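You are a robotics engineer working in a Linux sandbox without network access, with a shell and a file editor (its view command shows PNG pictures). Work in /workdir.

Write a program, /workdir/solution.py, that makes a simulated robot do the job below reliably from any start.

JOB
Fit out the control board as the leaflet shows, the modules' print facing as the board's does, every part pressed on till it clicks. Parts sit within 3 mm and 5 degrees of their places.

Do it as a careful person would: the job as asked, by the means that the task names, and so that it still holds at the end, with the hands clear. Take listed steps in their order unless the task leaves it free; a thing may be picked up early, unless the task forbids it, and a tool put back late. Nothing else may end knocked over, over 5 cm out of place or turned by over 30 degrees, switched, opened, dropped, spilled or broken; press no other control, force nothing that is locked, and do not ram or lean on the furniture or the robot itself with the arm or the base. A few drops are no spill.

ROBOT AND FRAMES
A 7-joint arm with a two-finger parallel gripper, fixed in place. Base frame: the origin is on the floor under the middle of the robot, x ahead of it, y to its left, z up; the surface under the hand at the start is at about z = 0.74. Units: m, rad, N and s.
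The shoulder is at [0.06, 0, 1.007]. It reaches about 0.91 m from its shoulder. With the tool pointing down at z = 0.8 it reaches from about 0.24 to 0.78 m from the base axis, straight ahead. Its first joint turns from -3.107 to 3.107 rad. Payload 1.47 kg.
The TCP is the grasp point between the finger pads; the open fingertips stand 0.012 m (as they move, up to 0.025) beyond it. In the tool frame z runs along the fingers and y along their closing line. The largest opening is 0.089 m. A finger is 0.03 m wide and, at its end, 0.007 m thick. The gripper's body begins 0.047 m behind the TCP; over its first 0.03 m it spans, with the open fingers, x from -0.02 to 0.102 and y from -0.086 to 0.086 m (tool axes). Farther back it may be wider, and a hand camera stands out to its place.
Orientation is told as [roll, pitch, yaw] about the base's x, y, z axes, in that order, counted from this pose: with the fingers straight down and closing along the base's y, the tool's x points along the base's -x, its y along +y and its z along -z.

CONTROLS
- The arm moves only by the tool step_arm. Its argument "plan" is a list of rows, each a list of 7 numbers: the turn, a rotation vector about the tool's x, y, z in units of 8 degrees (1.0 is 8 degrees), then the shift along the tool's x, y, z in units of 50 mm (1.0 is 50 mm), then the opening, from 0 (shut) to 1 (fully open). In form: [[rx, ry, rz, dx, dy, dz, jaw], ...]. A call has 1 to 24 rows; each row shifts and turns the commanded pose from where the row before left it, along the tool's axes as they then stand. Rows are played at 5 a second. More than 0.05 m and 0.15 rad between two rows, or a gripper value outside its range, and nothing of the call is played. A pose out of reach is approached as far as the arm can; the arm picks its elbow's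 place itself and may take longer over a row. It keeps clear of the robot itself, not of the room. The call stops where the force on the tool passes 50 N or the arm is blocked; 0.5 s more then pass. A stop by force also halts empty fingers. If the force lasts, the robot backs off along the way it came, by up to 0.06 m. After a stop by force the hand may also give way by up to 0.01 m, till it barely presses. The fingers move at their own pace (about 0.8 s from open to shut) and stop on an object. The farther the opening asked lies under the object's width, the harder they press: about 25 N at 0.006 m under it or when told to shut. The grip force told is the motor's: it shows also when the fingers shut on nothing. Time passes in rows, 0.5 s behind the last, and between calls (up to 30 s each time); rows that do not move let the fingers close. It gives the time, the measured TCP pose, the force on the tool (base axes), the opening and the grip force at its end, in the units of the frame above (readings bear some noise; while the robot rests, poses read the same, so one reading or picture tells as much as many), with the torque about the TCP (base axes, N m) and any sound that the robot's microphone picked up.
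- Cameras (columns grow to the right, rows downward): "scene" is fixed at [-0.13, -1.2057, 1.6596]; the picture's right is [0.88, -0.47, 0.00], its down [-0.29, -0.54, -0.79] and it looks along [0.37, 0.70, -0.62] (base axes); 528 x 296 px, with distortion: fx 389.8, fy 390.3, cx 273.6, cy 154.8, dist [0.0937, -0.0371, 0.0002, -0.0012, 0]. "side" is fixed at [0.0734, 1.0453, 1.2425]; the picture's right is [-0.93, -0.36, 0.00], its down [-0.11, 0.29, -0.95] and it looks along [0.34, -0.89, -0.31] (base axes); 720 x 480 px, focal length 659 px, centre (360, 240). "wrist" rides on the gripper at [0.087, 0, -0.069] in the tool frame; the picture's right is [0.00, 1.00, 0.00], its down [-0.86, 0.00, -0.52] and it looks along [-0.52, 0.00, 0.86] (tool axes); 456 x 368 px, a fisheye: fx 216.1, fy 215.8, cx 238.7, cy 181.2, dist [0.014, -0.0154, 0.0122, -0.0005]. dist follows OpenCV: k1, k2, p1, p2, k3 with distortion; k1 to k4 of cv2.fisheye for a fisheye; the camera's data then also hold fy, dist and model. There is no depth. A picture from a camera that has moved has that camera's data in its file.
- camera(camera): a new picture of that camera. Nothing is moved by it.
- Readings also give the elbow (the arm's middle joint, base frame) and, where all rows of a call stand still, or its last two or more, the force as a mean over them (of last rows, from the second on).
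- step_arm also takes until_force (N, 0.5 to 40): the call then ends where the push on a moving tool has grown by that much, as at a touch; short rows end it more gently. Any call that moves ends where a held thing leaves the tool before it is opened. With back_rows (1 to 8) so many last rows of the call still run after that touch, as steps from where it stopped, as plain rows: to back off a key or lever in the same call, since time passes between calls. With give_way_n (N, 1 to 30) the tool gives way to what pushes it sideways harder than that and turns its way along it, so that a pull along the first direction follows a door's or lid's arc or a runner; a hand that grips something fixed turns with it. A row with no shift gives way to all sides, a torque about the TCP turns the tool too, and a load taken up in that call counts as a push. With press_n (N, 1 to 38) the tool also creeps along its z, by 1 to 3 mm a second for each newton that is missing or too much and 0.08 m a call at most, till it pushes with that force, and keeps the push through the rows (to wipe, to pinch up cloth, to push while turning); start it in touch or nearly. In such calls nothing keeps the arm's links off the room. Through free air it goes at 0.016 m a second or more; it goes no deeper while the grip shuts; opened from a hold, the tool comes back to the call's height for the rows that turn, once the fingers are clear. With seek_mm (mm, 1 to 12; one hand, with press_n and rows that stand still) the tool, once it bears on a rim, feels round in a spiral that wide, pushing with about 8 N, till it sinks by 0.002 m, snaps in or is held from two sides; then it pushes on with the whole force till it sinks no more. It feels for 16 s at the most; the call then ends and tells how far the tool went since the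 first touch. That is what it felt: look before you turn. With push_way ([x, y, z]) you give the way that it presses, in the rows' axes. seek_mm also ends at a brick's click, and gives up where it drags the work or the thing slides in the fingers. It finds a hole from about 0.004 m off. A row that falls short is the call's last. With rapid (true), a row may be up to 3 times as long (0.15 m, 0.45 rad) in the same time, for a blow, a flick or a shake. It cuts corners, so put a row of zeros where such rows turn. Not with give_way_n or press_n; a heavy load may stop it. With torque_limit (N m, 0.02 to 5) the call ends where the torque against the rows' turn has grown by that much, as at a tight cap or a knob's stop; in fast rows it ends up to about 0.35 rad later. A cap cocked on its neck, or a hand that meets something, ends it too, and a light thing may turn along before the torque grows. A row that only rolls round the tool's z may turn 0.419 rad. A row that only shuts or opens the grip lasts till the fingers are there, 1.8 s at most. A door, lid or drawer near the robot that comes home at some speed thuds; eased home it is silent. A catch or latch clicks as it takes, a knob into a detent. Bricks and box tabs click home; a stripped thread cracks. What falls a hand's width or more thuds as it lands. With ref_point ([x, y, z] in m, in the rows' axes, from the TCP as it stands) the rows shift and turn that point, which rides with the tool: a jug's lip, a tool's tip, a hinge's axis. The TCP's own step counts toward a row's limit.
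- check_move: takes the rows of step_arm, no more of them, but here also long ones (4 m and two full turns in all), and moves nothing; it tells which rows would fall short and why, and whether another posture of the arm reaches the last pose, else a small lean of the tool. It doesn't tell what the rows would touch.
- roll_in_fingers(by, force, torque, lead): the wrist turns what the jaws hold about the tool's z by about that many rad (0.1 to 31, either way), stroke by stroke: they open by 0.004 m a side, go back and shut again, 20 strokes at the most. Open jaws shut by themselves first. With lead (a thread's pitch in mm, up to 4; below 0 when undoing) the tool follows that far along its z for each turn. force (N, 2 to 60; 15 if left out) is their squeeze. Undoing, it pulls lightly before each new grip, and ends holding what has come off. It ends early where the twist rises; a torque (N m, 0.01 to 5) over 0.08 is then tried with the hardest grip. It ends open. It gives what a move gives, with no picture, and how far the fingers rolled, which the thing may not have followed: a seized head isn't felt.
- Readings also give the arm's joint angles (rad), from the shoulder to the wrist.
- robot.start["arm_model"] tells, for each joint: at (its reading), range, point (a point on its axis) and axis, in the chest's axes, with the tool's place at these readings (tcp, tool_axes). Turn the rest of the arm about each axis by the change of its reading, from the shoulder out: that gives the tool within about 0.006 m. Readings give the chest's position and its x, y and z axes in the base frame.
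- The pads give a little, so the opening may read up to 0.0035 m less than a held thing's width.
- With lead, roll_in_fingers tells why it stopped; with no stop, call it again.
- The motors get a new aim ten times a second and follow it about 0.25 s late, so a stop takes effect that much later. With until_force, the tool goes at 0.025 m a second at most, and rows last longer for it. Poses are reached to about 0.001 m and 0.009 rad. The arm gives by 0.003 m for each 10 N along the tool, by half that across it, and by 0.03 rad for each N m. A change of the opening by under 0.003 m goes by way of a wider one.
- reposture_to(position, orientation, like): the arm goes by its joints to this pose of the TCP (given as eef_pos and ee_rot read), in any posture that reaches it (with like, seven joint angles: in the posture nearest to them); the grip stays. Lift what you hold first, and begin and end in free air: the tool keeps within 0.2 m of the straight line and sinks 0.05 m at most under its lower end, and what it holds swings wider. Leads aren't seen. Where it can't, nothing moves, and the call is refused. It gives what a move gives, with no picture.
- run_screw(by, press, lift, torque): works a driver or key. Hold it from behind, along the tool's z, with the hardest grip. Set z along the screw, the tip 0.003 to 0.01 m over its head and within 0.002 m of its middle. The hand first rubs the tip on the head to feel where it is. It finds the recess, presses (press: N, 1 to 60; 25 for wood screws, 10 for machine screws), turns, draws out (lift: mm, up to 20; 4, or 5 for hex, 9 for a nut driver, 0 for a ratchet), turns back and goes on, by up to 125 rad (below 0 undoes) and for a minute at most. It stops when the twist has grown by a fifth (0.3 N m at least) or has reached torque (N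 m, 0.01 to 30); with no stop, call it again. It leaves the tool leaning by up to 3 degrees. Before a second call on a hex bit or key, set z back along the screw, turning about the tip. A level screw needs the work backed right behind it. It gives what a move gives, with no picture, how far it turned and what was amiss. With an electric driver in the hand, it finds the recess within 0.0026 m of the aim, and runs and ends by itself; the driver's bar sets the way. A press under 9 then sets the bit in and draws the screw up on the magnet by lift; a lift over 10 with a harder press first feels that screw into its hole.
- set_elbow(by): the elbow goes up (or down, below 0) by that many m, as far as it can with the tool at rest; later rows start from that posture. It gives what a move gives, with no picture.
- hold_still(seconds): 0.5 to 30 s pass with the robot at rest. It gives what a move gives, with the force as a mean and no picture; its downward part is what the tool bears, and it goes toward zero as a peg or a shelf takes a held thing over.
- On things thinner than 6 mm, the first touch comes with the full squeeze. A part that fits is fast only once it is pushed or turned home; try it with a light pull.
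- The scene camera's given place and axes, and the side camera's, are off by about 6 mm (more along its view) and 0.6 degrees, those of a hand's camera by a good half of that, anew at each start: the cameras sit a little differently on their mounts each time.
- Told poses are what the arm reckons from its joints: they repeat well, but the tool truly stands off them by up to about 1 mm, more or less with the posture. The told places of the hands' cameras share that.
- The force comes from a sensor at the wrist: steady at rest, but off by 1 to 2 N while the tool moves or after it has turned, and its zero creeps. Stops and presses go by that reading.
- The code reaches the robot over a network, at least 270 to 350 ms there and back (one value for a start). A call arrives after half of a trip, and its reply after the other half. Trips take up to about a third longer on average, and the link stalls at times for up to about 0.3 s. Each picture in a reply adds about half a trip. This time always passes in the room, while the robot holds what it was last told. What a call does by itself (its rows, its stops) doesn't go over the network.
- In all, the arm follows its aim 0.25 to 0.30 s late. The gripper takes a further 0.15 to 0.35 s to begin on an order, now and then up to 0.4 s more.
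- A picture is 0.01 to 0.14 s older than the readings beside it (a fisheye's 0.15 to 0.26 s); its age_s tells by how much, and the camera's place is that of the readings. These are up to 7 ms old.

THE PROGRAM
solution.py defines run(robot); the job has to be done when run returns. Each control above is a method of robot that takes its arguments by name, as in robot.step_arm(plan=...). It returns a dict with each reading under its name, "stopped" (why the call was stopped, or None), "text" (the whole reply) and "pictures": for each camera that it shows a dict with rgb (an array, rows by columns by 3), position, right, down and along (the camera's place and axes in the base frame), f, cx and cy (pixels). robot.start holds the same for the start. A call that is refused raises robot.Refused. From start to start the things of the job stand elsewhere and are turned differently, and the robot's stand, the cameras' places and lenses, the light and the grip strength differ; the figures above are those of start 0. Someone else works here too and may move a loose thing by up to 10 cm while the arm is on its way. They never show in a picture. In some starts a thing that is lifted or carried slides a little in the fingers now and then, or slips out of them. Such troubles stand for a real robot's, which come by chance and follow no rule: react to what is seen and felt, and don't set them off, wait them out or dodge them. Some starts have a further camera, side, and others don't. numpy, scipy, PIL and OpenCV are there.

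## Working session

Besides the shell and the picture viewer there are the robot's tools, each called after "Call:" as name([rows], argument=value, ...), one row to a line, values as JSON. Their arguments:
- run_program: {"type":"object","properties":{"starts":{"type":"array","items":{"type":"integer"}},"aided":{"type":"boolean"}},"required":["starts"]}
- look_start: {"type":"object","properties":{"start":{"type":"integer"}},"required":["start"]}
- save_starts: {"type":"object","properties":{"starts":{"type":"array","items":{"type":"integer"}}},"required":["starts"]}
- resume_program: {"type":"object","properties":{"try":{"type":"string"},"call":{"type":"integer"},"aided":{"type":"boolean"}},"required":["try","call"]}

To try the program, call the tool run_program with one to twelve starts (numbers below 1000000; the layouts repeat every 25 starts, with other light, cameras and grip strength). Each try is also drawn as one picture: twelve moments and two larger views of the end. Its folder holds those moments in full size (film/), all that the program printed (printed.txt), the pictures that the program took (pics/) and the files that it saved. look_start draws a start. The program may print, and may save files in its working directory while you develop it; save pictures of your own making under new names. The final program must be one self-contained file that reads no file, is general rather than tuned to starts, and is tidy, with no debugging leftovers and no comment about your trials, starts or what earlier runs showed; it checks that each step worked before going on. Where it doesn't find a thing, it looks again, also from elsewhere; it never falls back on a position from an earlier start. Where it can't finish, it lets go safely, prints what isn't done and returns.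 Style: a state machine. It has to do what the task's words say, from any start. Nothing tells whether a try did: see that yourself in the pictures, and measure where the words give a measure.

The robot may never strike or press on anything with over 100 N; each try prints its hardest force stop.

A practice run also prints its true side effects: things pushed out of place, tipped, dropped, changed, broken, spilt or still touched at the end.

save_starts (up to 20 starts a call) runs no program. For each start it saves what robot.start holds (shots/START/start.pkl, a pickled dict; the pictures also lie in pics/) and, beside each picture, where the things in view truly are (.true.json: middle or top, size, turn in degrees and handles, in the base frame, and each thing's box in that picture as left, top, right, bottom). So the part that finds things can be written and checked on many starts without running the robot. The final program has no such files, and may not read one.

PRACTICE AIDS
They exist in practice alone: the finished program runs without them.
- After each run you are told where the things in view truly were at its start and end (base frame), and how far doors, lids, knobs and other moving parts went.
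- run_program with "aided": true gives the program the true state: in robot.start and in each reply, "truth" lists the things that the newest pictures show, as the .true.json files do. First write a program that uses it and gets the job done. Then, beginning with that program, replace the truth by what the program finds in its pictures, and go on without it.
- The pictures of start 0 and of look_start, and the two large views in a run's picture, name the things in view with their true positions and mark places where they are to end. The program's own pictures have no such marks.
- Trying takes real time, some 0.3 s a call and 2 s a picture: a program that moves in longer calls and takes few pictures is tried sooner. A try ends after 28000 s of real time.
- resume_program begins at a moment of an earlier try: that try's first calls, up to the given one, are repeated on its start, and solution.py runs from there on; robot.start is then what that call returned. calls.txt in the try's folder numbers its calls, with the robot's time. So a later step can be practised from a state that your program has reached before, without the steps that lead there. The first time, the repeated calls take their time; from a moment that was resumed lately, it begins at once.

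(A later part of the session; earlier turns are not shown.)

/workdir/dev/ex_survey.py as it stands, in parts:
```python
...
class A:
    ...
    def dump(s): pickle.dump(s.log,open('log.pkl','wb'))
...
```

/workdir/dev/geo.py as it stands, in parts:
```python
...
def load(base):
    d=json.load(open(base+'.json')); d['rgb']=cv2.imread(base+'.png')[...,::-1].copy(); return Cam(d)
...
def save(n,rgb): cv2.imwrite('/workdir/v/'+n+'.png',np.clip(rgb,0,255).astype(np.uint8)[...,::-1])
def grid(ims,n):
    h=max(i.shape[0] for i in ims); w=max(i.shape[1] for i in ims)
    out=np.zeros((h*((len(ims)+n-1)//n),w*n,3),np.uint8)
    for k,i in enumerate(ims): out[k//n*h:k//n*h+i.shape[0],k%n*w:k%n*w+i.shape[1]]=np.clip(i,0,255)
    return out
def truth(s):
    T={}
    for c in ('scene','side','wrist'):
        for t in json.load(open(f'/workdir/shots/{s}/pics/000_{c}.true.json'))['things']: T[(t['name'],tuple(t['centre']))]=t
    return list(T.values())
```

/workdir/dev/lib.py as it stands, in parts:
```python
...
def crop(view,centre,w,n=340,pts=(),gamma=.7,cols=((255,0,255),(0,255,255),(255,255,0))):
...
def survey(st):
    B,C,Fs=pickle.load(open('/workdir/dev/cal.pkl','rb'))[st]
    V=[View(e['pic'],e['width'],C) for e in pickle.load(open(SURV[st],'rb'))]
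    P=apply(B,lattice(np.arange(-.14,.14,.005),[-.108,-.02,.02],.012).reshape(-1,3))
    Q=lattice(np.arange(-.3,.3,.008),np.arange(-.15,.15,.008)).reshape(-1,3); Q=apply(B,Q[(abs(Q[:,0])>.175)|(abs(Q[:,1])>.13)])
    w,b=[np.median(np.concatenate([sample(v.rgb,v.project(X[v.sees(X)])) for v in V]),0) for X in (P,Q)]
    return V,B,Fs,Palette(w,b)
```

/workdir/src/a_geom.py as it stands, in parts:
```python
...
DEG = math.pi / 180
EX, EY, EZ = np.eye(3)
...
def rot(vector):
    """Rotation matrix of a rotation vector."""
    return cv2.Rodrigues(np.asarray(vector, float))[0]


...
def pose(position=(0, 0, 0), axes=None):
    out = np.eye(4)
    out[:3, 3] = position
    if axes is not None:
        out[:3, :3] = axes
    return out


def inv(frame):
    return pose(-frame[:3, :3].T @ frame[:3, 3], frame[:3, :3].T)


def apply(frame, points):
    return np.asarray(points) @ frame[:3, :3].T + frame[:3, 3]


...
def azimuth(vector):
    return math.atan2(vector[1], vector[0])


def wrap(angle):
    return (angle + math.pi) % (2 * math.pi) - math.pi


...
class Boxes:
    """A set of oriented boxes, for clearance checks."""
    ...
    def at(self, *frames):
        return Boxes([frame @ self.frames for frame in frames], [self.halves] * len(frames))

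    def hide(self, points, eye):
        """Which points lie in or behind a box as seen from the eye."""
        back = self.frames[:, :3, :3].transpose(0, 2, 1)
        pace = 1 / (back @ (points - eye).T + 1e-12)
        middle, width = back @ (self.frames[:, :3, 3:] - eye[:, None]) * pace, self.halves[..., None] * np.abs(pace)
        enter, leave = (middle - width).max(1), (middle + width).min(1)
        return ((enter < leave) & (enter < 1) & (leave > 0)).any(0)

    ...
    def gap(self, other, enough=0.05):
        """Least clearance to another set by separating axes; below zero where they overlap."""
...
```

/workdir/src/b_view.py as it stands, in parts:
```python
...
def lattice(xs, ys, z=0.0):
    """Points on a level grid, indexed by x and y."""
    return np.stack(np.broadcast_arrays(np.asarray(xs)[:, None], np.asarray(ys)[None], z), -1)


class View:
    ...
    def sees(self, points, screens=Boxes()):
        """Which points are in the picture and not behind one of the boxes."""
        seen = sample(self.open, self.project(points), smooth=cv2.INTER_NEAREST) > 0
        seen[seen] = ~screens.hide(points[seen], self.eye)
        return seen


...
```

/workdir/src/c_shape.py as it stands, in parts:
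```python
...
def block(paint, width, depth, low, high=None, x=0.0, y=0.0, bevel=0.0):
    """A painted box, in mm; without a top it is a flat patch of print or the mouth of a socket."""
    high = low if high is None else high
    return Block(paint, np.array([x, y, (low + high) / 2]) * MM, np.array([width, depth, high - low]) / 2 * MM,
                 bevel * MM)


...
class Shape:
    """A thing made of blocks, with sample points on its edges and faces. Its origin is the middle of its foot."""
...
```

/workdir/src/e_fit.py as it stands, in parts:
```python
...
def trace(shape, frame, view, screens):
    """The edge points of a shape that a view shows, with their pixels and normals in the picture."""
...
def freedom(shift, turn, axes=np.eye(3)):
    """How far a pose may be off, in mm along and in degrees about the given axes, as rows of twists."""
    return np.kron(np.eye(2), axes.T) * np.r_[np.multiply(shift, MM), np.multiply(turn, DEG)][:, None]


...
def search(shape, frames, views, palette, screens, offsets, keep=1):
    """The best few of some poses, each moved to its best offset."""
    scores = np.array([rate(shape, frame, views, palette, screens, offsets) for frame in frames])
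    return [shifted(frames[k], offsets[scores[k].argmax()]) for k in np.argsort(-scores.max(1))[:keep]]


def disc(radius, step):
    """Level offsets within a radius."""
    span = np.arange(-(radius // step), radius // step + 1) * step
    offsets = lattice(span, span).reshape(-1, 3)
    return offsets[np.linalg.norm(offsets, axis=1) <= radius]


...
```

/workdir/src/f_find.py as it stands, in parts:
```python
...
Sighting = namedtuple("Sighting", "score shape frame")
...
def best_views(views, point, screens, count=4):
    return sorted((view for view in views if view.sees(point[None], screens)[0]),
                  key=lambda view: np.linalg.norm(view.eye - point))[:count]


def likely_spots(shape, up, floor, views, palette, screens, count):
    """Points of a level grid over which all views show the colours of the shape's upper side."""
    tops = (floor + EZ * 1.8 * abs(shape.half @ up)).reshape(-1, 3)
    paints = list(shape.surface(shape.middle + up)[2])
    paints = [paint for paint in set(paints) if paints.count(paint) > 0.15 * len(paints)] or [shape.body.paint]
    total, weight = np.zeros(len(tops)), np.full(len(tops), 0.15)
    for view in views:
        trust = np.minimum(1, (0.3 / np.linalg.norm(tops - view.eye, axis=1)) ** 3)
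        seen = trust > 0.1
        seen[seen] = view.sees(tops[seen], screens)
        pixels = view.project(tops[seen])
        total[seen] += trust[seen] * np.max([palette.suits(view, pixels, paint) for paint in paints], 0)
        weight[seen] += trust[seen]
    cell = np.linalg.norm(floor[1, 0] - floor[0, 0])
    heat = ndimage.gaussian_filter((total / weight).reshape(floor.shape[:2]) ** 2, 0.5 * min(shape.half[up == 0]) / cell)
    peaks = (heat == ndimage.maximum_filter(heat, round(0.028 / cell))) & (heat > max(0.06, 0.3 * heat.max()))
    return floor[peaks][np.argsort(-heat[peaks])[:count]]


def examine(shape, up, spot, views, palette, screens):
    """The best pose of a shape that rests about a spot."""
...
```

```bash
cd /workdir && python3 - <<'E'
s=open('/workdir/src/f_find.py').read()
s=s.replace('''    cell = np.linalg.norm(floor[1, 0]''','''    total[screens.hide(floor.reshape(-1, 3) + 0.005 * EZ, 100 * EZ)] = 0
    cell = np.linalg.norm(floor[1, 0]''')
s+='''

def detect(shape, ups, floor, views, palette, screens, spots=3):
    """The best sighting of a shape over a grid of points, apart from what is known to stand there."""
    sightings = [examine(shape, up, spot, views, palette, screens)
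                 for up in ups for spot in likely_spots(shape, up, floor, views, palette, screens, spots)]
    free = [sighting for sighting in sightings if shape.boxes.at(sighting.frame).gap(screens) > -0.005]
    return max(free, key=lambda sighting: sighting.score, default=Sighting(0.0, shape, None))
'''
open('/workdir/src/f_find.py','w').write(s)
E
cat > dev/t_find.py <<'E'
exec(open('/workdir/dev/lib.py').read())
def fixtures(V,B,pal):
    fr=[B@pose([0,.25,0],rot(EZ*y*DEG))@LEAFLET_LEAN for y in range(-24,25,4)]
    vs=sorted(V,key=lambda v:np.linalg.norm(v.eye-fr[0][:3,3]))[:6]
    F,q=fit(LEAFLET,search(LEAFLET,fr,vs,pal,Boxes(),disc(.2,.015))[0],V,freedom([20,20,0],[0,0,5]),radii=(10,8,6,4,3,2,2))
    return F,B@pose([-.317,.115,0])
for st in map(int,sys.argv[1:]):
    V,B,Fs,pal=survey(st); t=time.time(); th=truth(st)
    F,G=fixtures(V,B,pal); scr=BOARD.boxes.at(B)+STRIP.boxes.at(G)+LEAFLET_STAND.at(F)
    floor=apply(B,lattice(np.arange(-.7,.7,.004),np.arange(-.26,.45,.004)))
    R={}
    for thr,n in ((.58,3),(.45,6),(0,3)):
        for i in sorted(range(18),key=lambda i:-np.prod(KIT[i].shape.half)):
            if i in R: continue
            s=KIT[i].shape; g=detect(s,[EZ,EX] if KIT[i].host else [EZ],floor,V,pal,scr,n)
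            if g.score>thr: R[i]=g; scr=scr+s.boxes.at(g.frame)
    row=[]
    for i in range(18):
        if i not in R: row.append('--'); continue
        g=R[i]; s=g.shape; c=apply(g.frame,s.middle); d=[np.linalg.norm(c[:2]-t['centre'][:2]) for t in th]; j=int(np.argmin(d)); tag=''
        if d[j]<.03 and KIT[j].shape is s:
            e=abs(wrap(azimuth(g.frame[:3,0])-th[j]['yaw']*DEG)/DEG)
            if d[j]>.003: tag+='(%.0fmm)'%(d[j]*1000)
            if th[j]['tilt']<20: tag+='f'*int(e>175 and i<12)+'(%.0fd)'%e*int(5<e<175)
            if (g.frame[2,2]>.9)!=(th[j]['tilt']<20): tag+='BADUP'
        else: tag='(on%d)'%j if d[j]<.03 else '?'
        row.append('%2.0f%s%s'%(g.score*100,'L' if g.frame[2,2]<.9 else '',tag))
    print('%2d %4.1fs'%(st,time.time()-t),' '.join('%-3s'%r for r in row),flush=True)
    pickle.dump((F,G,{i:(g.score,g.frame) for i,g in R.items()}),open(f'/tmp/det{st}.pkl','wb'))
E
cd dev && export OMP_NUM_THREADS=1 && (python3 t_find.py 0 1 2 3 4 5 6 8 > /tmp/o1 & python3 t_find.py 9 11 13 15 16 18 19 23 > /tmp/o2; wait; cat /tmp/o1 /tmp/o2)
```

```text
 0 19.4s 79  78  82  79  79  75f 70f 68  82  83  82f 70  83  74  74  65? 62  71?
 1 17.0s 85  75  84  77  78  68  76  70f 81f 83f 86  68  83  82  69  70? 67  80?
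 2 22.2s 83  81f 75  83  83  69  72  72  86f 80f 84  28? 83  81  76  73  23? 77?
 3 18.0s 74  76  75  72  71  62f 66  69  81  66  80  62  80  64  64  68? 64  71?
 4 20.3s 81  81f 87  78  77  65  68  69f 80  83f 84  65  75  72  72  68? 46L(5mm) 74?
 5 16.5s 77  77  84  84  82  74  80f 74  81f 85  86  69  83  80  71  68? 68  81?
 6 20.6s 78  75  75  82  69  68f 71  72  83  84  86f 67  76  57(5mm)BADUP 74  72? 71  72?
 8 21.8s 81  69  80  82  81  67  68  66f 80f 82  87f 61  77  75  69  64  44? 74?
 9 20.4s 70  68f 81  79  78  66f 70f 71  79  78f 88  65  79  76  65  68? 63  66?
11 16.7s 75  78f 80  86  80  75f 78  74f 78f 81f 86f 66  82  77  63  68? 61  74?
13 16.1s 75  78f 83  81  76  69  78  72f 79  79f 80f 66  75  68L 74  72? 68  77?
15 18.8s 72  74  76  77  81  64f 70f 68f 75f 75  80  51(7d) 73  72  61  67  64? 65?
16 19.7s 79  65  78  80  --  66f 75  63f 80  82f 87  65  81  79  71  66? 64  73?
18 18.5s 75  79f 84  84  82  72f 78f 71f 83  88  85f 70  82  80  71L 73  64? 79?
19 20.3s 81  76f 83  87  71  73f 81f 73f 83  85  87f 73  79  --  67  69? 69  66L?
23 21.7s 71  77  83  80  67  69  70f 65  78f 78  80f 60  76  69  66  62? 58L 71?
```

```bash
cd /workdir/dev && export OMP_NUM_THREADS=1 && cat > t_show.py <<'E'
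exec(open('/workdir/dev/lib.py').read())
ims=[]
for a in sys.argv[1:]:
    st,i=a.split(':'); st=int(st); V,B,Fs,pal=survey(st); F,G,R=pickle.load(open(f'/tmp/det{st}.pkl','rb'))
    c=np.array(truth(st)[int(i[1:])]['centre']) if i[0]=='t' else apply(R[int(i)][1],KIT[int(i)].shape.middle)
    print(a,apply(inv(B),c)*1000,apply(inv(F@inv(LEAFLET_LEAN)),c)*1000,truth(st)[int(i[1:])] if i[0]=='t' else '')
    vs=best_views(V,c,Boxes(),3)
    for v in (vs*3)[:3]:
        ims.append(crop(v,c,.12,300,[np.concatenate([trace(KIT[j].shape,R[j][1],v,Boxes())[0] for j in R])]))
save('a',grid(ims,6))
E
python3 t_show.py 2:t11 2:t15 4:t15 6:13 8:16 16:t4 19:t13 19:t12 15:11 5:17 18:17 13:13
```

```text
2:t11 [ 143.97 -154.87   19.89] [ 196.92 -380.87   19.91] {'name': 'button board', 'centre': [0.522, -0.034, 0.76], 'size': [0.066, 0.05, 0.04], 'yaw': 143.0, 'tilt': 0, 'foot_top_z': [0.74, 0.78], 'box': [70, 204, 94, 233]}
2:t15 [-365.82 -123.93   19.77] [-313.81 -383.1    19.8 ] {'name': 'relay', 'centre': [0.183, 0.348, 0.76], 'size': [0.024, 0.03, 0.041], 'yaw': -124.0, 'tilt': 0, 'foot_top_z': [0.74, 0.781], 'box': [183, 66, 207, 89]}
4:t15 [-209.28  -40.4    15.07] [-146.8  -276.64   15.08] {'name': 'relay', 'centre': [0.354, 0.366, 0.755], 'size': [0.024, 0.03, 0.041], 'yaw': -105.0, 'tilt': 90, 'foot_top_z': [0.74, 0.77], 'box': [381, 59, 415, 94]}
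6:13 [-175.69  103.84   12.35] [ -82.45 -133.29   12.4 ] 
8:16 [-338.92   56.99   20.35] [-319.87 -241.11   20.34] 
16:t4 [326.   253.31  29.25] [215.53  49.5   29.35] {'name': 'output module', 'centre': [0.702, -0.177, 0.769], 'size': [0.03, 0.05, 0.057], 'yaw': -55.0, 'tilt': 0, 'foot_top_z': [0.74, 0.797], 'box': [100, 237, 120, 263]}
19:t13 [-130.89  167.48   12.09] [-171.11  -36.77   12.12] {'name': 'terminal plug', 'centre': [0.626, 0.388, 0.752], 'size': [0.014, 0.035, 0.025], 'yaw': -105.0, 'tilt': 0, 'foot_top_z': [0.74, 0.765], 'box': [198, 273, 206, 285]}
19:t12 [-175.43  103.12   18.99] [-215.74 -101.07   19.02] {'name': 'terminal plug', 'centre': [0.549, 0.374, 0.759], 'size': [0.014, 0.035, 0.025], 'yaw': 85.0, 'tilt': 3, 'foot_top_z': [0.745, 0.772], 'box': [190, 260, 197, 273]}
15:11 [ 153.64 -160.83   20.18] [ 262.49 -346.55   20.21] 
5:17 [ -52.46 -176.5    13.36] [ -12.68 -414.63   13.37] 
18:17 [-246.82  -37.47   13.37] [-231.37 -236.71   13.4 ] 
13:13 [-86.28 136.23   7.  ] [-159.4   -22.78    7.05] 
```

View /workdir/v/a.png

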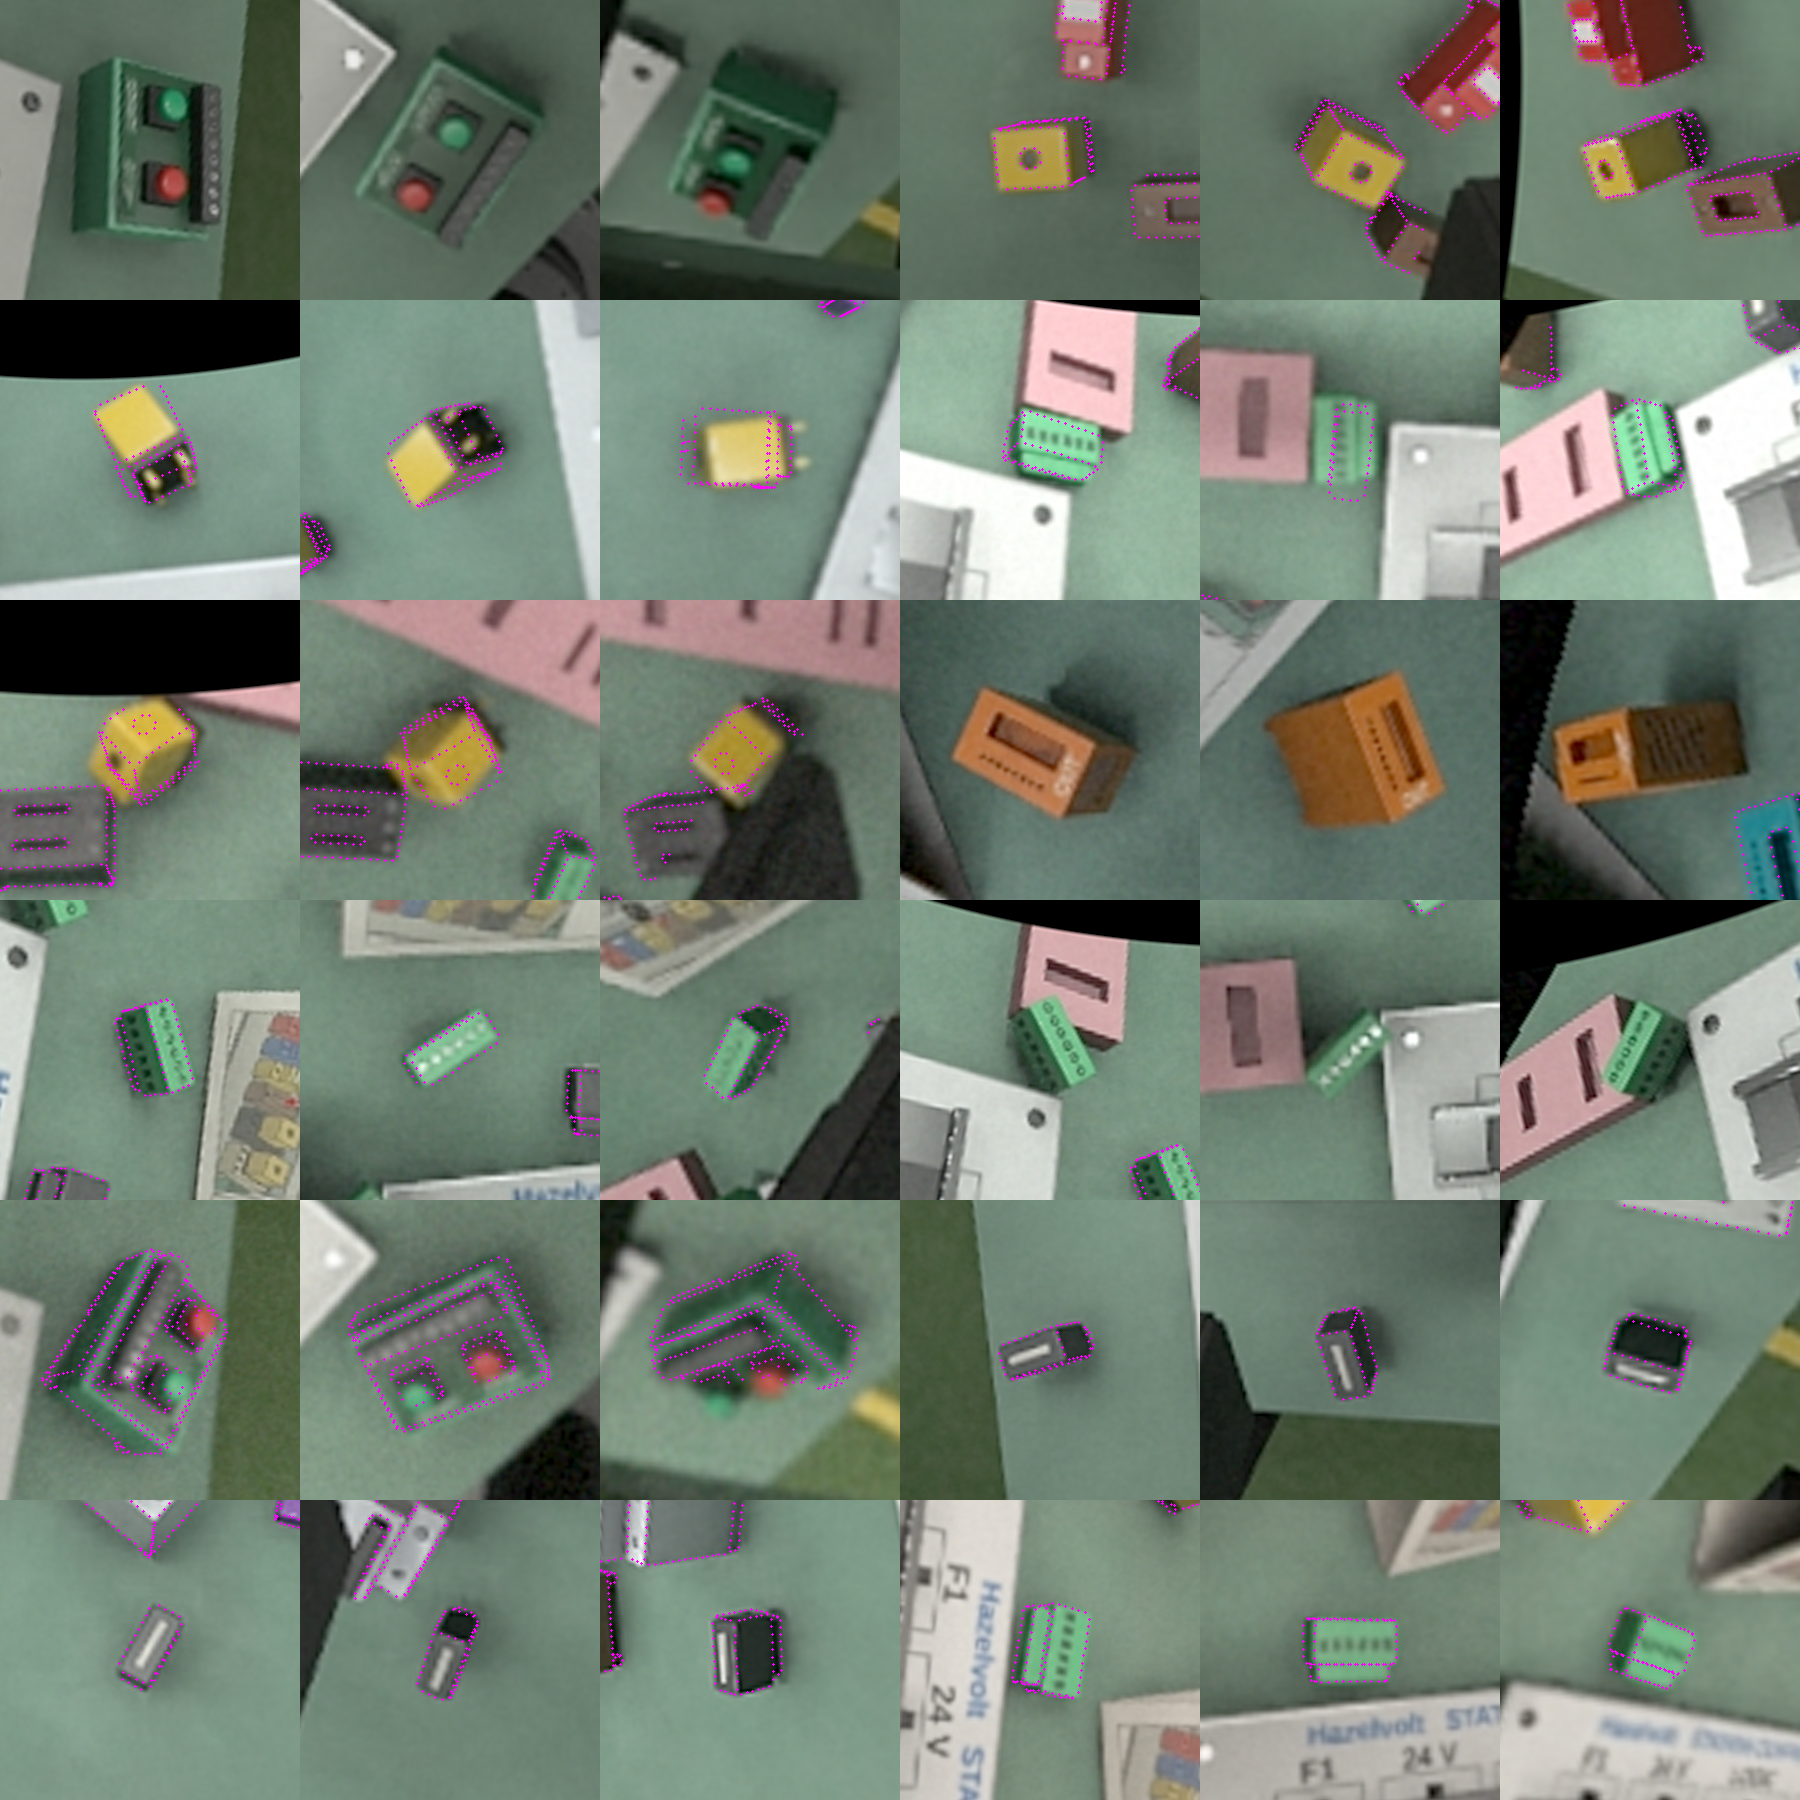

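```bash
cd /workdir/dev && export OMP_NUM_THREADS=1 && cat > t_stand.py <<'E'
exec(open('/workdir/dev/lib.py').read())
ims=[]
S=Shape(block('paper',340,170,0,4,y=85),block('paper',250,4,4,170,y=125),pitch=.006)
for st in (13,16,9,1):
    V,B,Fs,pal=survey(st); F,G,R=pickle.load(open(f'/tmp/det{st}.pkl','rb')); F=F@inv(LEAFLET_LEAN)
    vs=sorted([v for v in V if abs(apply(inv(F),v.eye)[0])>.26 and v.sees(apply(F,[[np.sign(apply(inv(F),v.eye)[0])*.17,.08,0]]))[0]],key=lambda v:np.linalg.norm(v.eye-apply(F,[0,.1,0])))[:2]
    for v in vs: ims.append(crop(v,apply(F,[np.sign(apply(inv(F),v.eye)[0])*.17,.08,0.04]),.3,450,[trace(S,F,v,Boxes())[0]],gamma=.55))
    P=pickle.load(open(f'../shots/{st}/start.pkl','rb'))['pictures']
L=pickle.load(open('../runs/005_start17/log.pkl','rb'))
save('a',grid(ims,4))
E
python3 t_stand.py
```

```text
(no output)
```

View /workdir/v/a.png

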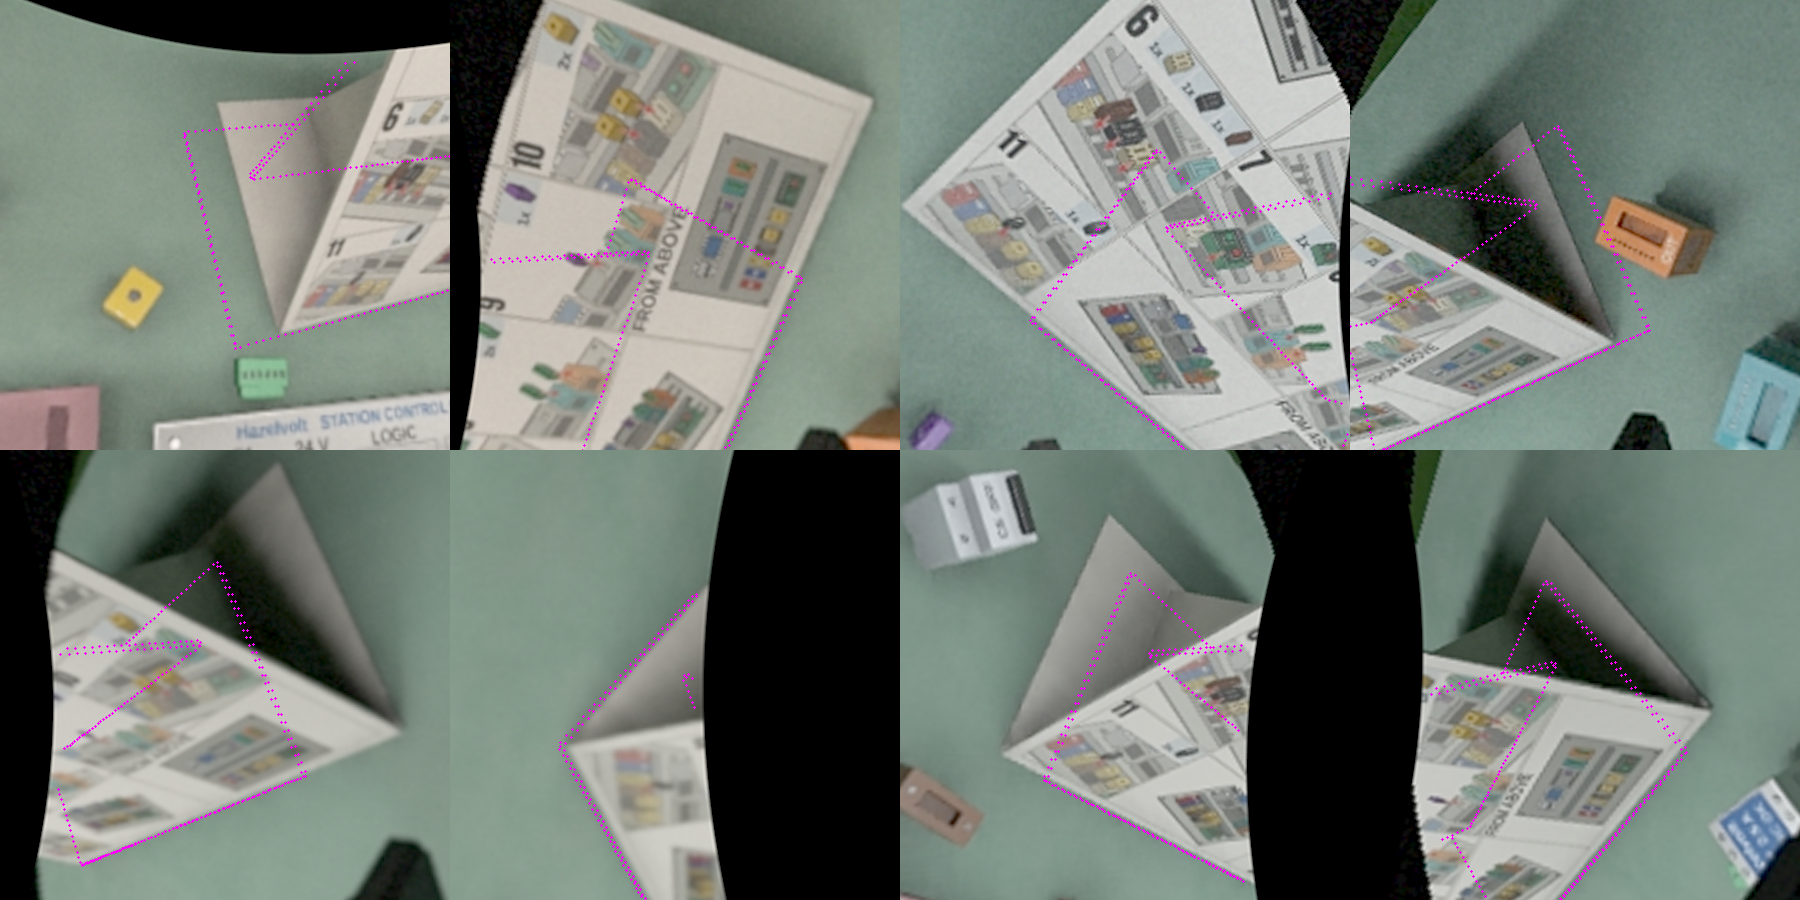

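Call:
run_program(starts=[7,10,12,14,17,20,21,22,24], aided=true)

```text
start 7: the program ran to its end; ended at 35 s after 22 calls; force stops 0; side effects: none; picture: runs/009_start7/film.png
truly, at the start (base frame, m): circuit breaker middle [0.487, 0.452, 0.775], turned 120.0 degrees; power supply middle [0.626, 0.067, 0.776], turned 130.0 degrees; logic controller middle [0.798, 0.153, 0.771], turned 131.0 degrees; input module middle [0.442, 0.048, 0.769], turned 131.0 degrees; output module middle [0.701, 0.039, 0.769], turned 53.0 degrees; terminal block middle [0.098, 0.523, 0.762], turned -62.0 degrees; terminal block middle [0.714, -0.159, 0.762], turned -125.0 degrees; terminal block middle [0.168, 0.428, 0.762], turned -129.0 degrees; fuse base middle [0.428, 0.652, 0.756], turned -80.0 degrees; relay base middle [0.204, 0.369, 0.754], turned 151.0 degrees; relay base middle [0.193, 0.285, 0.754], turned 32.0 degrees; button board middle [0.549, -0.056, 0.76], turned -33.0 degrees; terminal plug middle [0.395, 0.701, 0.752], turned 2.0 degrees; terminal plug middle [0.332, 0.182, 0.752], turned -79.0 degrees; memory module middle [0.146, 0.515, 0.755], turned 124.0 degrees; relay middle [0.136, 0.709, 0.76], turned 168.0 degrees
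truly, at the end (base frame, m): circuit breaker middle [0.487, 0.452, 0.775], turned 120.0 degrees; power supply middle [0.626, 0.067, 0.776], turned 130.0 degrees; logic controller middle [0.798, 0.153, 0.771], turned 131.0 degrees; input module middle [0.442, 0.048, 0.769], turned 131.0 degrees; output module middle [0.701, 0.039, 0.769], turned 53.0 degrees; terminal block middle [0.098, 0.523, 0.762], turned -62.0 degrees; terminal block middle [0.714, -0.159, 0.762], turned -125.0 degrees; terminal block middle [0.168, 0.428, 0.762], turned -129.0 degrees; fuse base middle [0.428, 0.652, 0.756], turned -80.0 degrees; relay base middle [0.204, 0.369, 0.754], turned 151.0 degrees; relay base middle [0.193, 0.285, 0.754], turned 32.0 degrees; button board middle [0.549, -0.056, 0.76], turned -33.0 degrees; terminal plug middle [0.395, 0.701, 0.752], turned 2.0 degrees; terminal plug middle [0.332, 0.182, 0.752], turned -79.0 degrees; memory module middle [0.146, 0.515, 0.755], turned 124.0 degrees; relay middle [0.136, 0.709, 0.76], turned 168.0 degrees

start 10: the program ran to its end; ended at 35 s after 22 calls; force stops 0; side effects: none; picture: runs/009_start10/film.png
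truly, at the start (base frame, m): circuit breaker middle [0.41, 0.408, 0.775], turned 28.0 degrees; power supply middle [0.333, -0.197, 0.776], turned -97.0 degrees; logic controller middle [0.497, -0.329, 0.771], turned -21.0 degrees; input module middle [0.421, -0.152, 0.769], turned 138.0 degrees; output module middle [0.71, -0.174, 0.769], turned 15.0 degrees; terminal block middle [0.625, 0.152, 0.762], turned 178.0 degrees; terminal block middle [0.618, -0.151, 0.762], turned 146.0 degrees; terminal block middle [0.315, 0.213, 0.762], turned 49.0 degrees; fuse base middle [0.376, 0.286, 0.756], turned -143.0 degrees; relay base middle [0.334, 0.549, 0.754], turned -15.0 degrees; relay base middle [0.502, 0.633, 0.754], turned 151.0 degrees; button board middle [0.313, -0.039, 0.76], turned 179.0 degrees; terminal plug middle [0.475, 0.419, 0.752], turned -47.0 degrees; terminal plug middle [0.498, 0.335, 0.752], turned 3.0 degrees; memory module middle [0.434, 0.482, 0.755], turned -178.0 degrees; relay middle [0.699, 0.473, 0.76], turned -40.0 degrees
truly, at the end (base frame, m): circuit breaker middle [0.41, 0.408, 0.775], turned 28.0 degrees; power supply middle [0.333, -0.197, 0.776], turned -97.0 degrees; logic controller middle [0.497, -0.329, 0.771], turned -21.0 degrees; input module middle [0.421, -0.152, 0.769], turned 138.0 degrees; output module middle [0.71, -0.174, 0.769], turned 15.0 degrees; terminal block middle [0.625, 0.152, 0.762], turned 178.0 degrees; terminal block middle [0.618, -0.151, 0.762], turned 146.0 degrees; terminal block middle [0.315, 0.213, 0.762], turned 49.0 degrees; fuse base middle [0.376, 0.286, 0.756], turned -143.0 degrees; relay base middle [0.334, 0.549, 0.754], turned -15.0 degrees; relay base middle [0.502, 0.633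, 0.754], turned 151.0 degrees; button board middle [0.313, -0.039, 0.76], turned 179.0 degrees; terminal plug middle [0.475, 0.419, 0.752], turned -47.0 degrees; terminal plug middle [0.498, 0.335, 0.752], turned 3.0 degrees; memory module middle [0.434, 0.482, 0.755], turned -178.0 degrees; relay middle [0.699, 0.473, 0.76], turned -40.0 degrees

start 12: the program ran to its end; ended at 36 s after 22 calls; force stops 0; side effects: none; picture: runs/009_start12/film.png
truly, at the start (base frame, m): circuit breaker middle [0.683, -0.065, 0.775], turned 50.0 degrees; power supply middle [0.384, -0.215, 0.776], turned -71.0 degrees; logic controller middle [0.512, -0.292, 0.771], turned -80.0 degrees; input module middle [0.425, -0.366, 0.769], turned 140.0 degrees; output module middle [0.615, -0.309, 0.769], turned -178.0 degrees; terminal block middle [0.399, 0.43, 0.762], turned -140.0 degrees; terminal block middle [0.371, -0.051, 0.762], turned -8.0 degrees; terminal block middle [0.483, 0.216, 0.762], turned -164.0 degrees; fuse base middle [0.644, 0.099, 0.756], turned -24.0 degrees; relay base middle [0.421, 0.369, 0.754], turned 94.0 degrees; relay base middle [0.354, 0.136, 0.754], turned 11.0 degrees; button board middle [0.521, -0.44, 0.76], turned -141.0 degrees; terminal plug middle [0.357, 0.278, 0.752], turned 164.0 degrees; terminal plug middle [0.501, 0.325, 0.752], turned 137.0 degrees; memory module middle [0.367, 0.349, 0.755], turned 63.0 degrees; relay middle [0.799, 0.399, 0.76], turned 37.0 degrees
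truly, at the end (base frame, m): circuit breaker middle [0.683, -0.065, 0.775], turned 50.0 degrees; power supply middle [0.384, -0.215, 0.776], turned -71.0 degrees; logic controller middle [0.512, -0.292, 0.771], turned -80.0 degrees; input module middle [0.425, -0.366, 0.769], turned 140.0 degrees; output module middle [0.615, -0.309, 0.769], turned -178.0 degrees; terminal block middle [0.399, 0.43, 0.762], turned -140.0 degrees; terminal block middle [0.371, -0.051, 0.762], turned -8.0 degrees; terminal block middle [0.483, 0.216, 0.762], turned -164.0 degrees; fuse base middle [0.644, 0.099, 0.756], turned -24.0 degrees; relay base middle [0.421, 0.369, 0.754], turned 94.0 degrees; relay base middle [0.354, 0.136, 0.754], turned 11.0 degrees; button board middle [0.521, -0.44, 0.76], turned -141.0 degrees; terminal plug middle [0.357, 0.278, 0.752], turned 164.0 degrees; terminal plug middle [0.501, 0.325, 0.752], turned 137.0 degrees; memory module middle [0.367, 0.349, 0.755], turned 63.0 degrees; relay middle [0.799, 0.399, 0.76], turned 37.0 degrees

start 14: the program ran to its end; ended at 36 s after 22 calls; force stops 0; side effects: none; picture: runs/009_start14/film.png
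truly, at the start (base frame, m): circuit breaker middle [0.242, 0.315, 0.775], turned -102.0 degrees; power supply middle [0.582, 0.427, 0.776], turned 21.0 degrees; logic controller middle [0.711, -0.132, 0.771], turned -72.0 degrees; input module middle [0.81, 0.006, 0.769], turned 100.0 degrees; output module middle [0.595, -0.038, 0.769], turned -130.0 degrees; terminal block middle [0.255, 0.422, 0.762], turned 117.0 degrees; terminal block middle [0.546, 0.045, 0.762], turned -154.0 degrees; terminal block middle [0.308, 0.383, 0.762], turned 151.0 degrees; fuse base middle [0.476, 0.643, 0.756], turned -84.0 degrees; relay base middle [0.122, 0.466, 0.754], turned -8.0 degrees; relay base middle [0.335, 0.24, 0.754], turned -42.0 degrees; button board middle [0.73, 0.09, 0.76], turned -122.0 degrees; terminal plug middle [0.14, 0.551, 0.752], turned -137.0 degrees; terminal plug middle [0.486, 0.442, 0.752], turned -44.0 degrees; memory module middle [0.325, 0.673, 0.755], turned 1.0 degrees; relay middle [0.421, 0.431, 0.76], turned 28.0 degrees
truly, at the end (base frame, m): circuit breaker middle [0.242, 0.315, 0.775], turned -102.0 degrees; power supply middle [0.582, 0.427, 0.776], turned 21.0 degrees; logic controller middle [0.711, -0.132, 0.771], turned -72.0 degrees; input module middle [0.81, 0.006, 0.769], turned 100.0 degrees; output module middle [0.595, -0.038, 0.769], turned -130.0 degrees; terminal block middle [0.255, 0.422, 0.762], turned 117.0 degrees; terminal block middle [0.546, 0.045, 0.762], turned -154.0 degrees; terminal block middle [0.308, 0.383, 0.762], turned 151.0 degrees; fuse base middle [0.476, 0.643, 0.756], turned -84.0 degrees; relay base middle [0.122, 0.466, 0.754], turned -8.0 degrees; relay base middle [0.335, 0.24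, 0.754], turned -42.0 degrees; button board middle [0.73, 0.09, 0.76], turned -122.0 degrees; terminal plug middle [0.14, 0.551, 0.752], turned -137.0 degrees; terminal plug middle [0.486, 0.442, 0.752], turned -44.0 degrees; memory module middle [0.325, 0.673, 0.755], turned 1.0 degrees; relay middle [0.421, 0.431, 0.76], turned 28.0 degrees

start 17: the program ran to its end; ended at 36 s after 22 calls; force stops 0; side effects: none; picture: runs/009_start17/film.png
truly, at the start (base frame, m): circuit breaker middle [0.423, 0.2, 0.775], turned -174.0 degrees; power supply middle [0.532, -0.345, 0.776], turned -3.0 degrees; logic controller middle [0.296, -0.355, 0.771], turned -65.0 degrees; input module middle [0.525, -0.515, 0.769], turned 167.0 degrees; output module middle [0.62, -0.353, 0.769], turned 157.0 degrees; terminal block middle [0.334, 0.081, 0.762], turned 109.0 degrees; terminal block middle [0.464, -0.35, 0.762], turned 61.0 degrees; terminal block middle [0.314, -0.094, 0.762], turned -150.0 degrees; fuse base middle [0.717, 0.194, 0.756], turned 158.0 degrees; relay base middle [0.418, 0.039, 0.754], turned 126.0 degrees; relay base middle [0.484, 0.264, 0.754], turned 99.0 degrees; button board middle [0.434, -0.523, 0.76], turned -158.0 degrees; terminal plug middle [0.668, 0.13, 0.752], turned -126.0 degrees; terminal plug middle [0.469, 0.134, 0.752], turned 106.0 degrees; memory module middle [0.31, 0.176, 0.755], turned -153.0 degrees; relay middle [0.488, 0.084, 0.76], turned 103.0 degrees
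truly, at the end (base frame, m): circuit breaker middle [0.423, 0.2, 0.775], turned -174.0 degrees; power supply middle [0.532, -0.345, 0.776], turned -3.0 degrees; logic controller middle [0.296, -0.355, 0.771], turned -65.0 degrees; input module middle [0.525, -0.515, 0.769], turned 167.0 degrees; output module middle [0.62, -0.353, 0.769], turned 157.0 degrees; terminal block middle [0.334, 0.081, 0.762], turned 109.0 degrees; terminal block middle [0.464, -0.35, 0.762], turned 61.0 degrees; terminal block middle [0.314, -0.094, 0.762], turned -150.0 degrees; fuse base middle [0.717, 0.194, 0.756], turned 158.0 degrees; relay base middle [0.418, 0.039, 0.754], turned 126.0 degrees; relay base middle [0.484, 0.264, 0.754], turned 99.0 degrees; button board middle [0.434, -0.523, 0.76], turned -158.0 degrees; terminal plug middle [0.668, 0.13, 0.752], turned -126.0 degrees; terminal plug middle [0.469, 0.134, 0.752], turned 106.0 degrees; memory module middle [0.31, 0.176, 0.755], turned -153.0 degrees; relay middle [0.488, 0.084, 0.76], turned 103.0 degrees

start 20: the program ran to its end; ended at 39 s after 22 calls; force stops 0; side effects: none; picture: runs/009_start20/film.png
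truly, at the start (base frame, m): circuit breaker middle [0.094, 0.444, 0.775], turned -49.0 degrees; power supply middle [0.506, 0.058, 0.776], turned 150.0 degrees; logic controller middle [0.914, 0.127, 0.771], turned -10.0 degrees; input module middle [0.721, -0.033, 0.769], turned -171.0 degrees; output module middle [0.82, -0.059, 0.769], turned 148.0 degrees; terminal block middle [0.128, 0.684, 0.762], turned 10.0 degrees; terminal block middle [0.656, 0.177, 0.762], turned 70.0 degrees; terminal block middle [0.28, 0.268, 0.762], turned 91.0 degrees; fuse base middle [0.265, 0.355, 0.756], turned 179.0 degrees; relay base middle [0.373, 0.451, 0.754], turned 24.0 degrees; relay base middle [0.104, 0.571, 0.754], turned -121.0 degrees; button board middle [0.621, 0.015, 0.76], turned -160.0 degrees; terminal plug middle [0.228, 0.581, 0.752], turned 156.0 degrees; terminal plug middle [0.59, 0.426, 0.752], turned -6.0 degrees; memory module middle [0.416, 0.659, 0.755], turned -93.0 degrees; relay middle [0.206, 0.434, 0.76], turned -165.0 degrees
truly, at the end (base frame, m): circuit breaker middle [0.094, 0.444, 0.775], turned -49.0 degrees; power supply middle [0.506, 0.058, 0.776], turned 150.0 degrees; logic controller middle [0.914, 0.127, 0.771], turned -10.0 degrees; input module middle [0.721, -0.033, 0.769], turned -171.0 degrees; output module middle [0.82, -0.059, 0.769], turned 148.0 degrees; terminal block middle [0.128, 0.684, 0.762], turned 10.0 degrees; terminal block middle [0.656, 0.177, 0.762], turned 70.0 degrees; terminal block middle [0.28, 0.268, 0.762], turned 91.0 degrees; fuse base middle [0.265, 0.355, 0.756], turned 179.0 degrees; relay base middle [0.373, 0.451, 0.754], turned 24.0 degrees; relay base middle [0.104, 0.571, 0.754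], turned -121.0 degrees; button board middle [0.621, 0.015, 0.76], turned -160.0 degrees; terminal plug middle [0.228, 0.581, 0.752], turned 156.0 degrees; terminal plug middle [0.59, 0.426, 0.752], turned -6.0 degrees; memory module middle [0.416, 0.659, 0.755], turned -93.0 degrees; relay middle [0.206, 0.434, 0.76], turned -165.0 degrees

start 21: the program ran to its end; ended at 35 s after 22 calls; force stops 0; side effects: none; picture: runs/009_start21/film.png
truly, at the start (base frame, m): circuit breaker middle [0.443, 0.508, 0.775], turned 137.0 degrees; power supply middle [0.485, -0.182, 0.776], turned 179.0 degrees; logic controller middle [0.337, -0.312, 0.771], turned -178.0 degrees; input module middle [0.709, -0.197, 0.769], turned 96.0 degrees; output module middle [0.376, -0.453, 0.769], turned -53.0 degrees; terminal block middle [0.39, 0.23, 0.762], turned 99.0 degrees; terminal block middle [0.597, -0.34, 0.762], turned 67.0 degrees; terminal block middle [0.28, 0.221, 0.762], turned 43.0 degrees; fuse base middle [0.692, 0.424, 0.756], turned 51.0 degrees; relay base middle [0.437, 0.287, 0.754], turned -174.0 degrees; relay base middle [0.332, 0.443, 0.754], turned -132.0 degrees; button board middle [0.347, -0.194, 0.76], turned -168.0 degrees; terminal plug middle [0.516, 0.341, 0.747], turned 1.0 degrees; terminal plug middle [0.659, 0.336, 0.752], turned -48.0 degrees; memory module middle [0.659, 0.289, 0.755], turned -129.0 degrees; relay middle [0.469, 0.363, 0.76], turned -3.0 degrees
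truly, at the end (base frame, m): circuit breaker middle [0.443, 0.508, 0.775], turned 137.0 degrees; power supply middle [0.485, -0.182, 0.776], turned 179.0 degrees; logic controller middle [0.337, -0.312, 0.771], turned -178.0 degrees; input module middle [0.709, -0.197, 0.769], turned 96.0 degrees; output module middle [0.376, -0.453, 0.769], turned -53.0 degrees; terminal block middle [0.39, 0.23, 0.762], turned 99.0 degrees; terminal block middle [0.597, -0.34, 0.762], turned 67.0 degrees; terminal block middle [0.28, 0.221, 0.762], turned 43.0 degrees; fuse base middle [0.692, 0.424, 0.756], turned 51.0 degrees; relay base middle [0.437, 0.287, 0.754], turned -174.0 degrees; relay base middle [0.332, 0.443, 0.754], turned -132.0 degrees; button board middle [0.347, -0.194, 0.76], turned -168.0 degrees; terminal plug middle [0.516, 0.341, 0.747], turned 1.0 degrees; terminal plug middle [0.659, 0.336, 0.752], turned -48.0 degrees; memory module middle [0.659, 0.289, 0.755], turned -129.0 degrees; relay middle [0.469, 0.363, 0.76], turned -3.0 degrees

start 22: the program ran to its end; ended at 35 s after 22 calls; force stops 0; side effects: none; picture: runs/009_start22/film.png
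truly, at the start (base frame, m): circuit breaker middle [0.192, 0.396, 0.775], turned 107.0 degrees; power supply middle [0.749, 0.137, 0.776], turned -50.0 degrees; logic controller middle [0.773, -0.207, 0.771], turned 143.0 degrees; input module middle [0.851, -0.126, 0.769], turned 117.0 degrees; output module middle [0.55, -0.024, 0.769], turned 155.0 degrees; terminal block middle [0.358, 0.146, 0.762], turned -82.0 degrees; terminal block middle [0.833, 0.018, 0.762], turned 86.0 degrees; terminal block middle [0.397, 0.074, 0.762], turned -130.0 degrees; fuse base middle [0.268, 0.34, 0.756], turned -87.0 degrees; relay base middle [0.101, 0.425, 0.754], turned -137.0 degrees; relay base middle [0.346, 0.393, 0.754], turned -86.0 degrees; button board middle [0.691, -0.022, 0.76], turned 116.0 degrees; terminal plug middle [0.173, 0.494, 0.752], turned -6.0 degrees; terminal plug middle [0.29, 0.174, 0.752], turned -68.0 degrees; memory module middle [0.256, 0.45, 0.755], turned -15.0 degrees; relay middle [0.441, 0.591, 0.76], turned 17.0 degrees
truly, at the end (base frame, m): circuit breaker middle [0.192, 0.396, 0.775], turned 107.0 degrees; power supply middle [0.749, 0.137, 0.776], turned -50.0 degrees; logic controller middle [0.773, -0.207, 0.771], turned 143.0 degrees; input module middle [0.851, -0.126, 0.769], turned 117.0 degrees; output module middle [0.55, -0.024, 0.769], turned 155.0 degrees; terminal block middle [0.358, 0.146, 0.762], turned -82.0 degrees; terminal block middle [0.833, 0.018, 0.762], turned 86.0 degrees; terminal block middle [0.397, 0.074, 0.762], turned -130.0 degrees; fuse base middle [0.268, 0.34, 0.756], turned -87.0 degrees; relay base middle [0.101, 0.425, 0.754], turned -137.0 degrees; relay base middle [0.346, 0.393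, 0.754], turned -86.0 degrees; button board middle [0.691, -0.022, 0.76], turned 116.0 degrees; terminal plug middle [0.173, 0.494, 0.752], turned -6.0 degrees; terminal plug middle [0.29, 0.174, 0.752], turned -68.0 degrees; memory module middle [0.256, 0.45, 0.755], turned -15.0 degrees; relay middle [0.441, 0.591, 0.76], turned 17.0 degrees

start 24: the program ran to its end; ended at 35 s after 20 calls; force stops 0; side effects: none; picture: runs/009_start24/film.png
truly, at the start (base frame, m): circuit breaker middle [0.343, 0.438, 0.775], turned -168.0 degrees; power supply middle [0.464, -0.166, 0.776], turned 46.0 degrees; logic controller middle [0.281, -0.051, 0.771], turned -17.0 degrees; input module middle [0.368, -0.395, 0.769], turned -56.0 degrees; output module middle [0.677, -0.2, 0.769], turned -141.0 degrees; terminal block middle [0.458, 0.455, 0.762], turned 29.0 degrees; terminal block middle [0.398, -0.288, 0.762], turned 99.0 degrees; terminal block middle [0.65, 0.331, 0.762], turned 107.0 degrees; fuse base middle [0.459, 0.262, 0.756], turned -171.0 degrees; relay base middle [0.377, 0.278, 0.754], turned -52.0 degrees; relay base middle [0.767, 0.402, 0.754], turned 158.0 degrees; button board middle [0.337, -0.208, 0.76], turned -47.0 degrees; terminal plug middle [0.383, 0.376, 0.752], turned -24.0 degrees; terminal plug middle [0.271, 0.208, 0.752], turned 119.0 degrees; memory module middle [0.443, 0.327, 0.755], turned -146.0 degrees; relay middle [0.597, 0.213, 0.76], turned 37.0 degrees
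truly, at the end (base frame, m): circuit breaker middle [0.343, 0.438, 0.775], turned -168.0 degrees; power supply middle [0.464, -0.166, 0.776], turned 46.0 degrees; logic controller middle [0.281, -0.051, 0.771], turned -17.0 degrees; input module middle [0.368, -0.395, 0.769], turned -56.0 degrees; output module middle [0.677, -0.2, 0.769], turned -141.0 degrees; terminal block middle [0.458, 0.455, 0.762], turned 29.0 degrees; terminal block middle [0.398, -0.288, 0.762], turned 99.0 degrees; terminal block middle [0.65, 0.331, 0.762], turned 107.0 degrees; fuse base middle [0.459, 0.262, 0.756], turned -171.0 degrees; relay base middle [0.377, 0.278, 0.754], turned -52.0 degrees; relay base middle [0.767, 0.402, 0.754], turned 158.0 degrees; button board middle [0.337, -0.208, 0.76], turned -47.0 degrees; terminal plug middle [0.383, 0.376, 0.752], turned -24.0 degrees; terminal plug middle [0.271, 0.208, 0.752], turned 119.0 degrees; memory module middle [0.443, 0.327, 0.755], turned -146.0 degrees; relay middle [0.597, 0.213, 0.76], turned 37.0 degrees
none 0 -0.02
```

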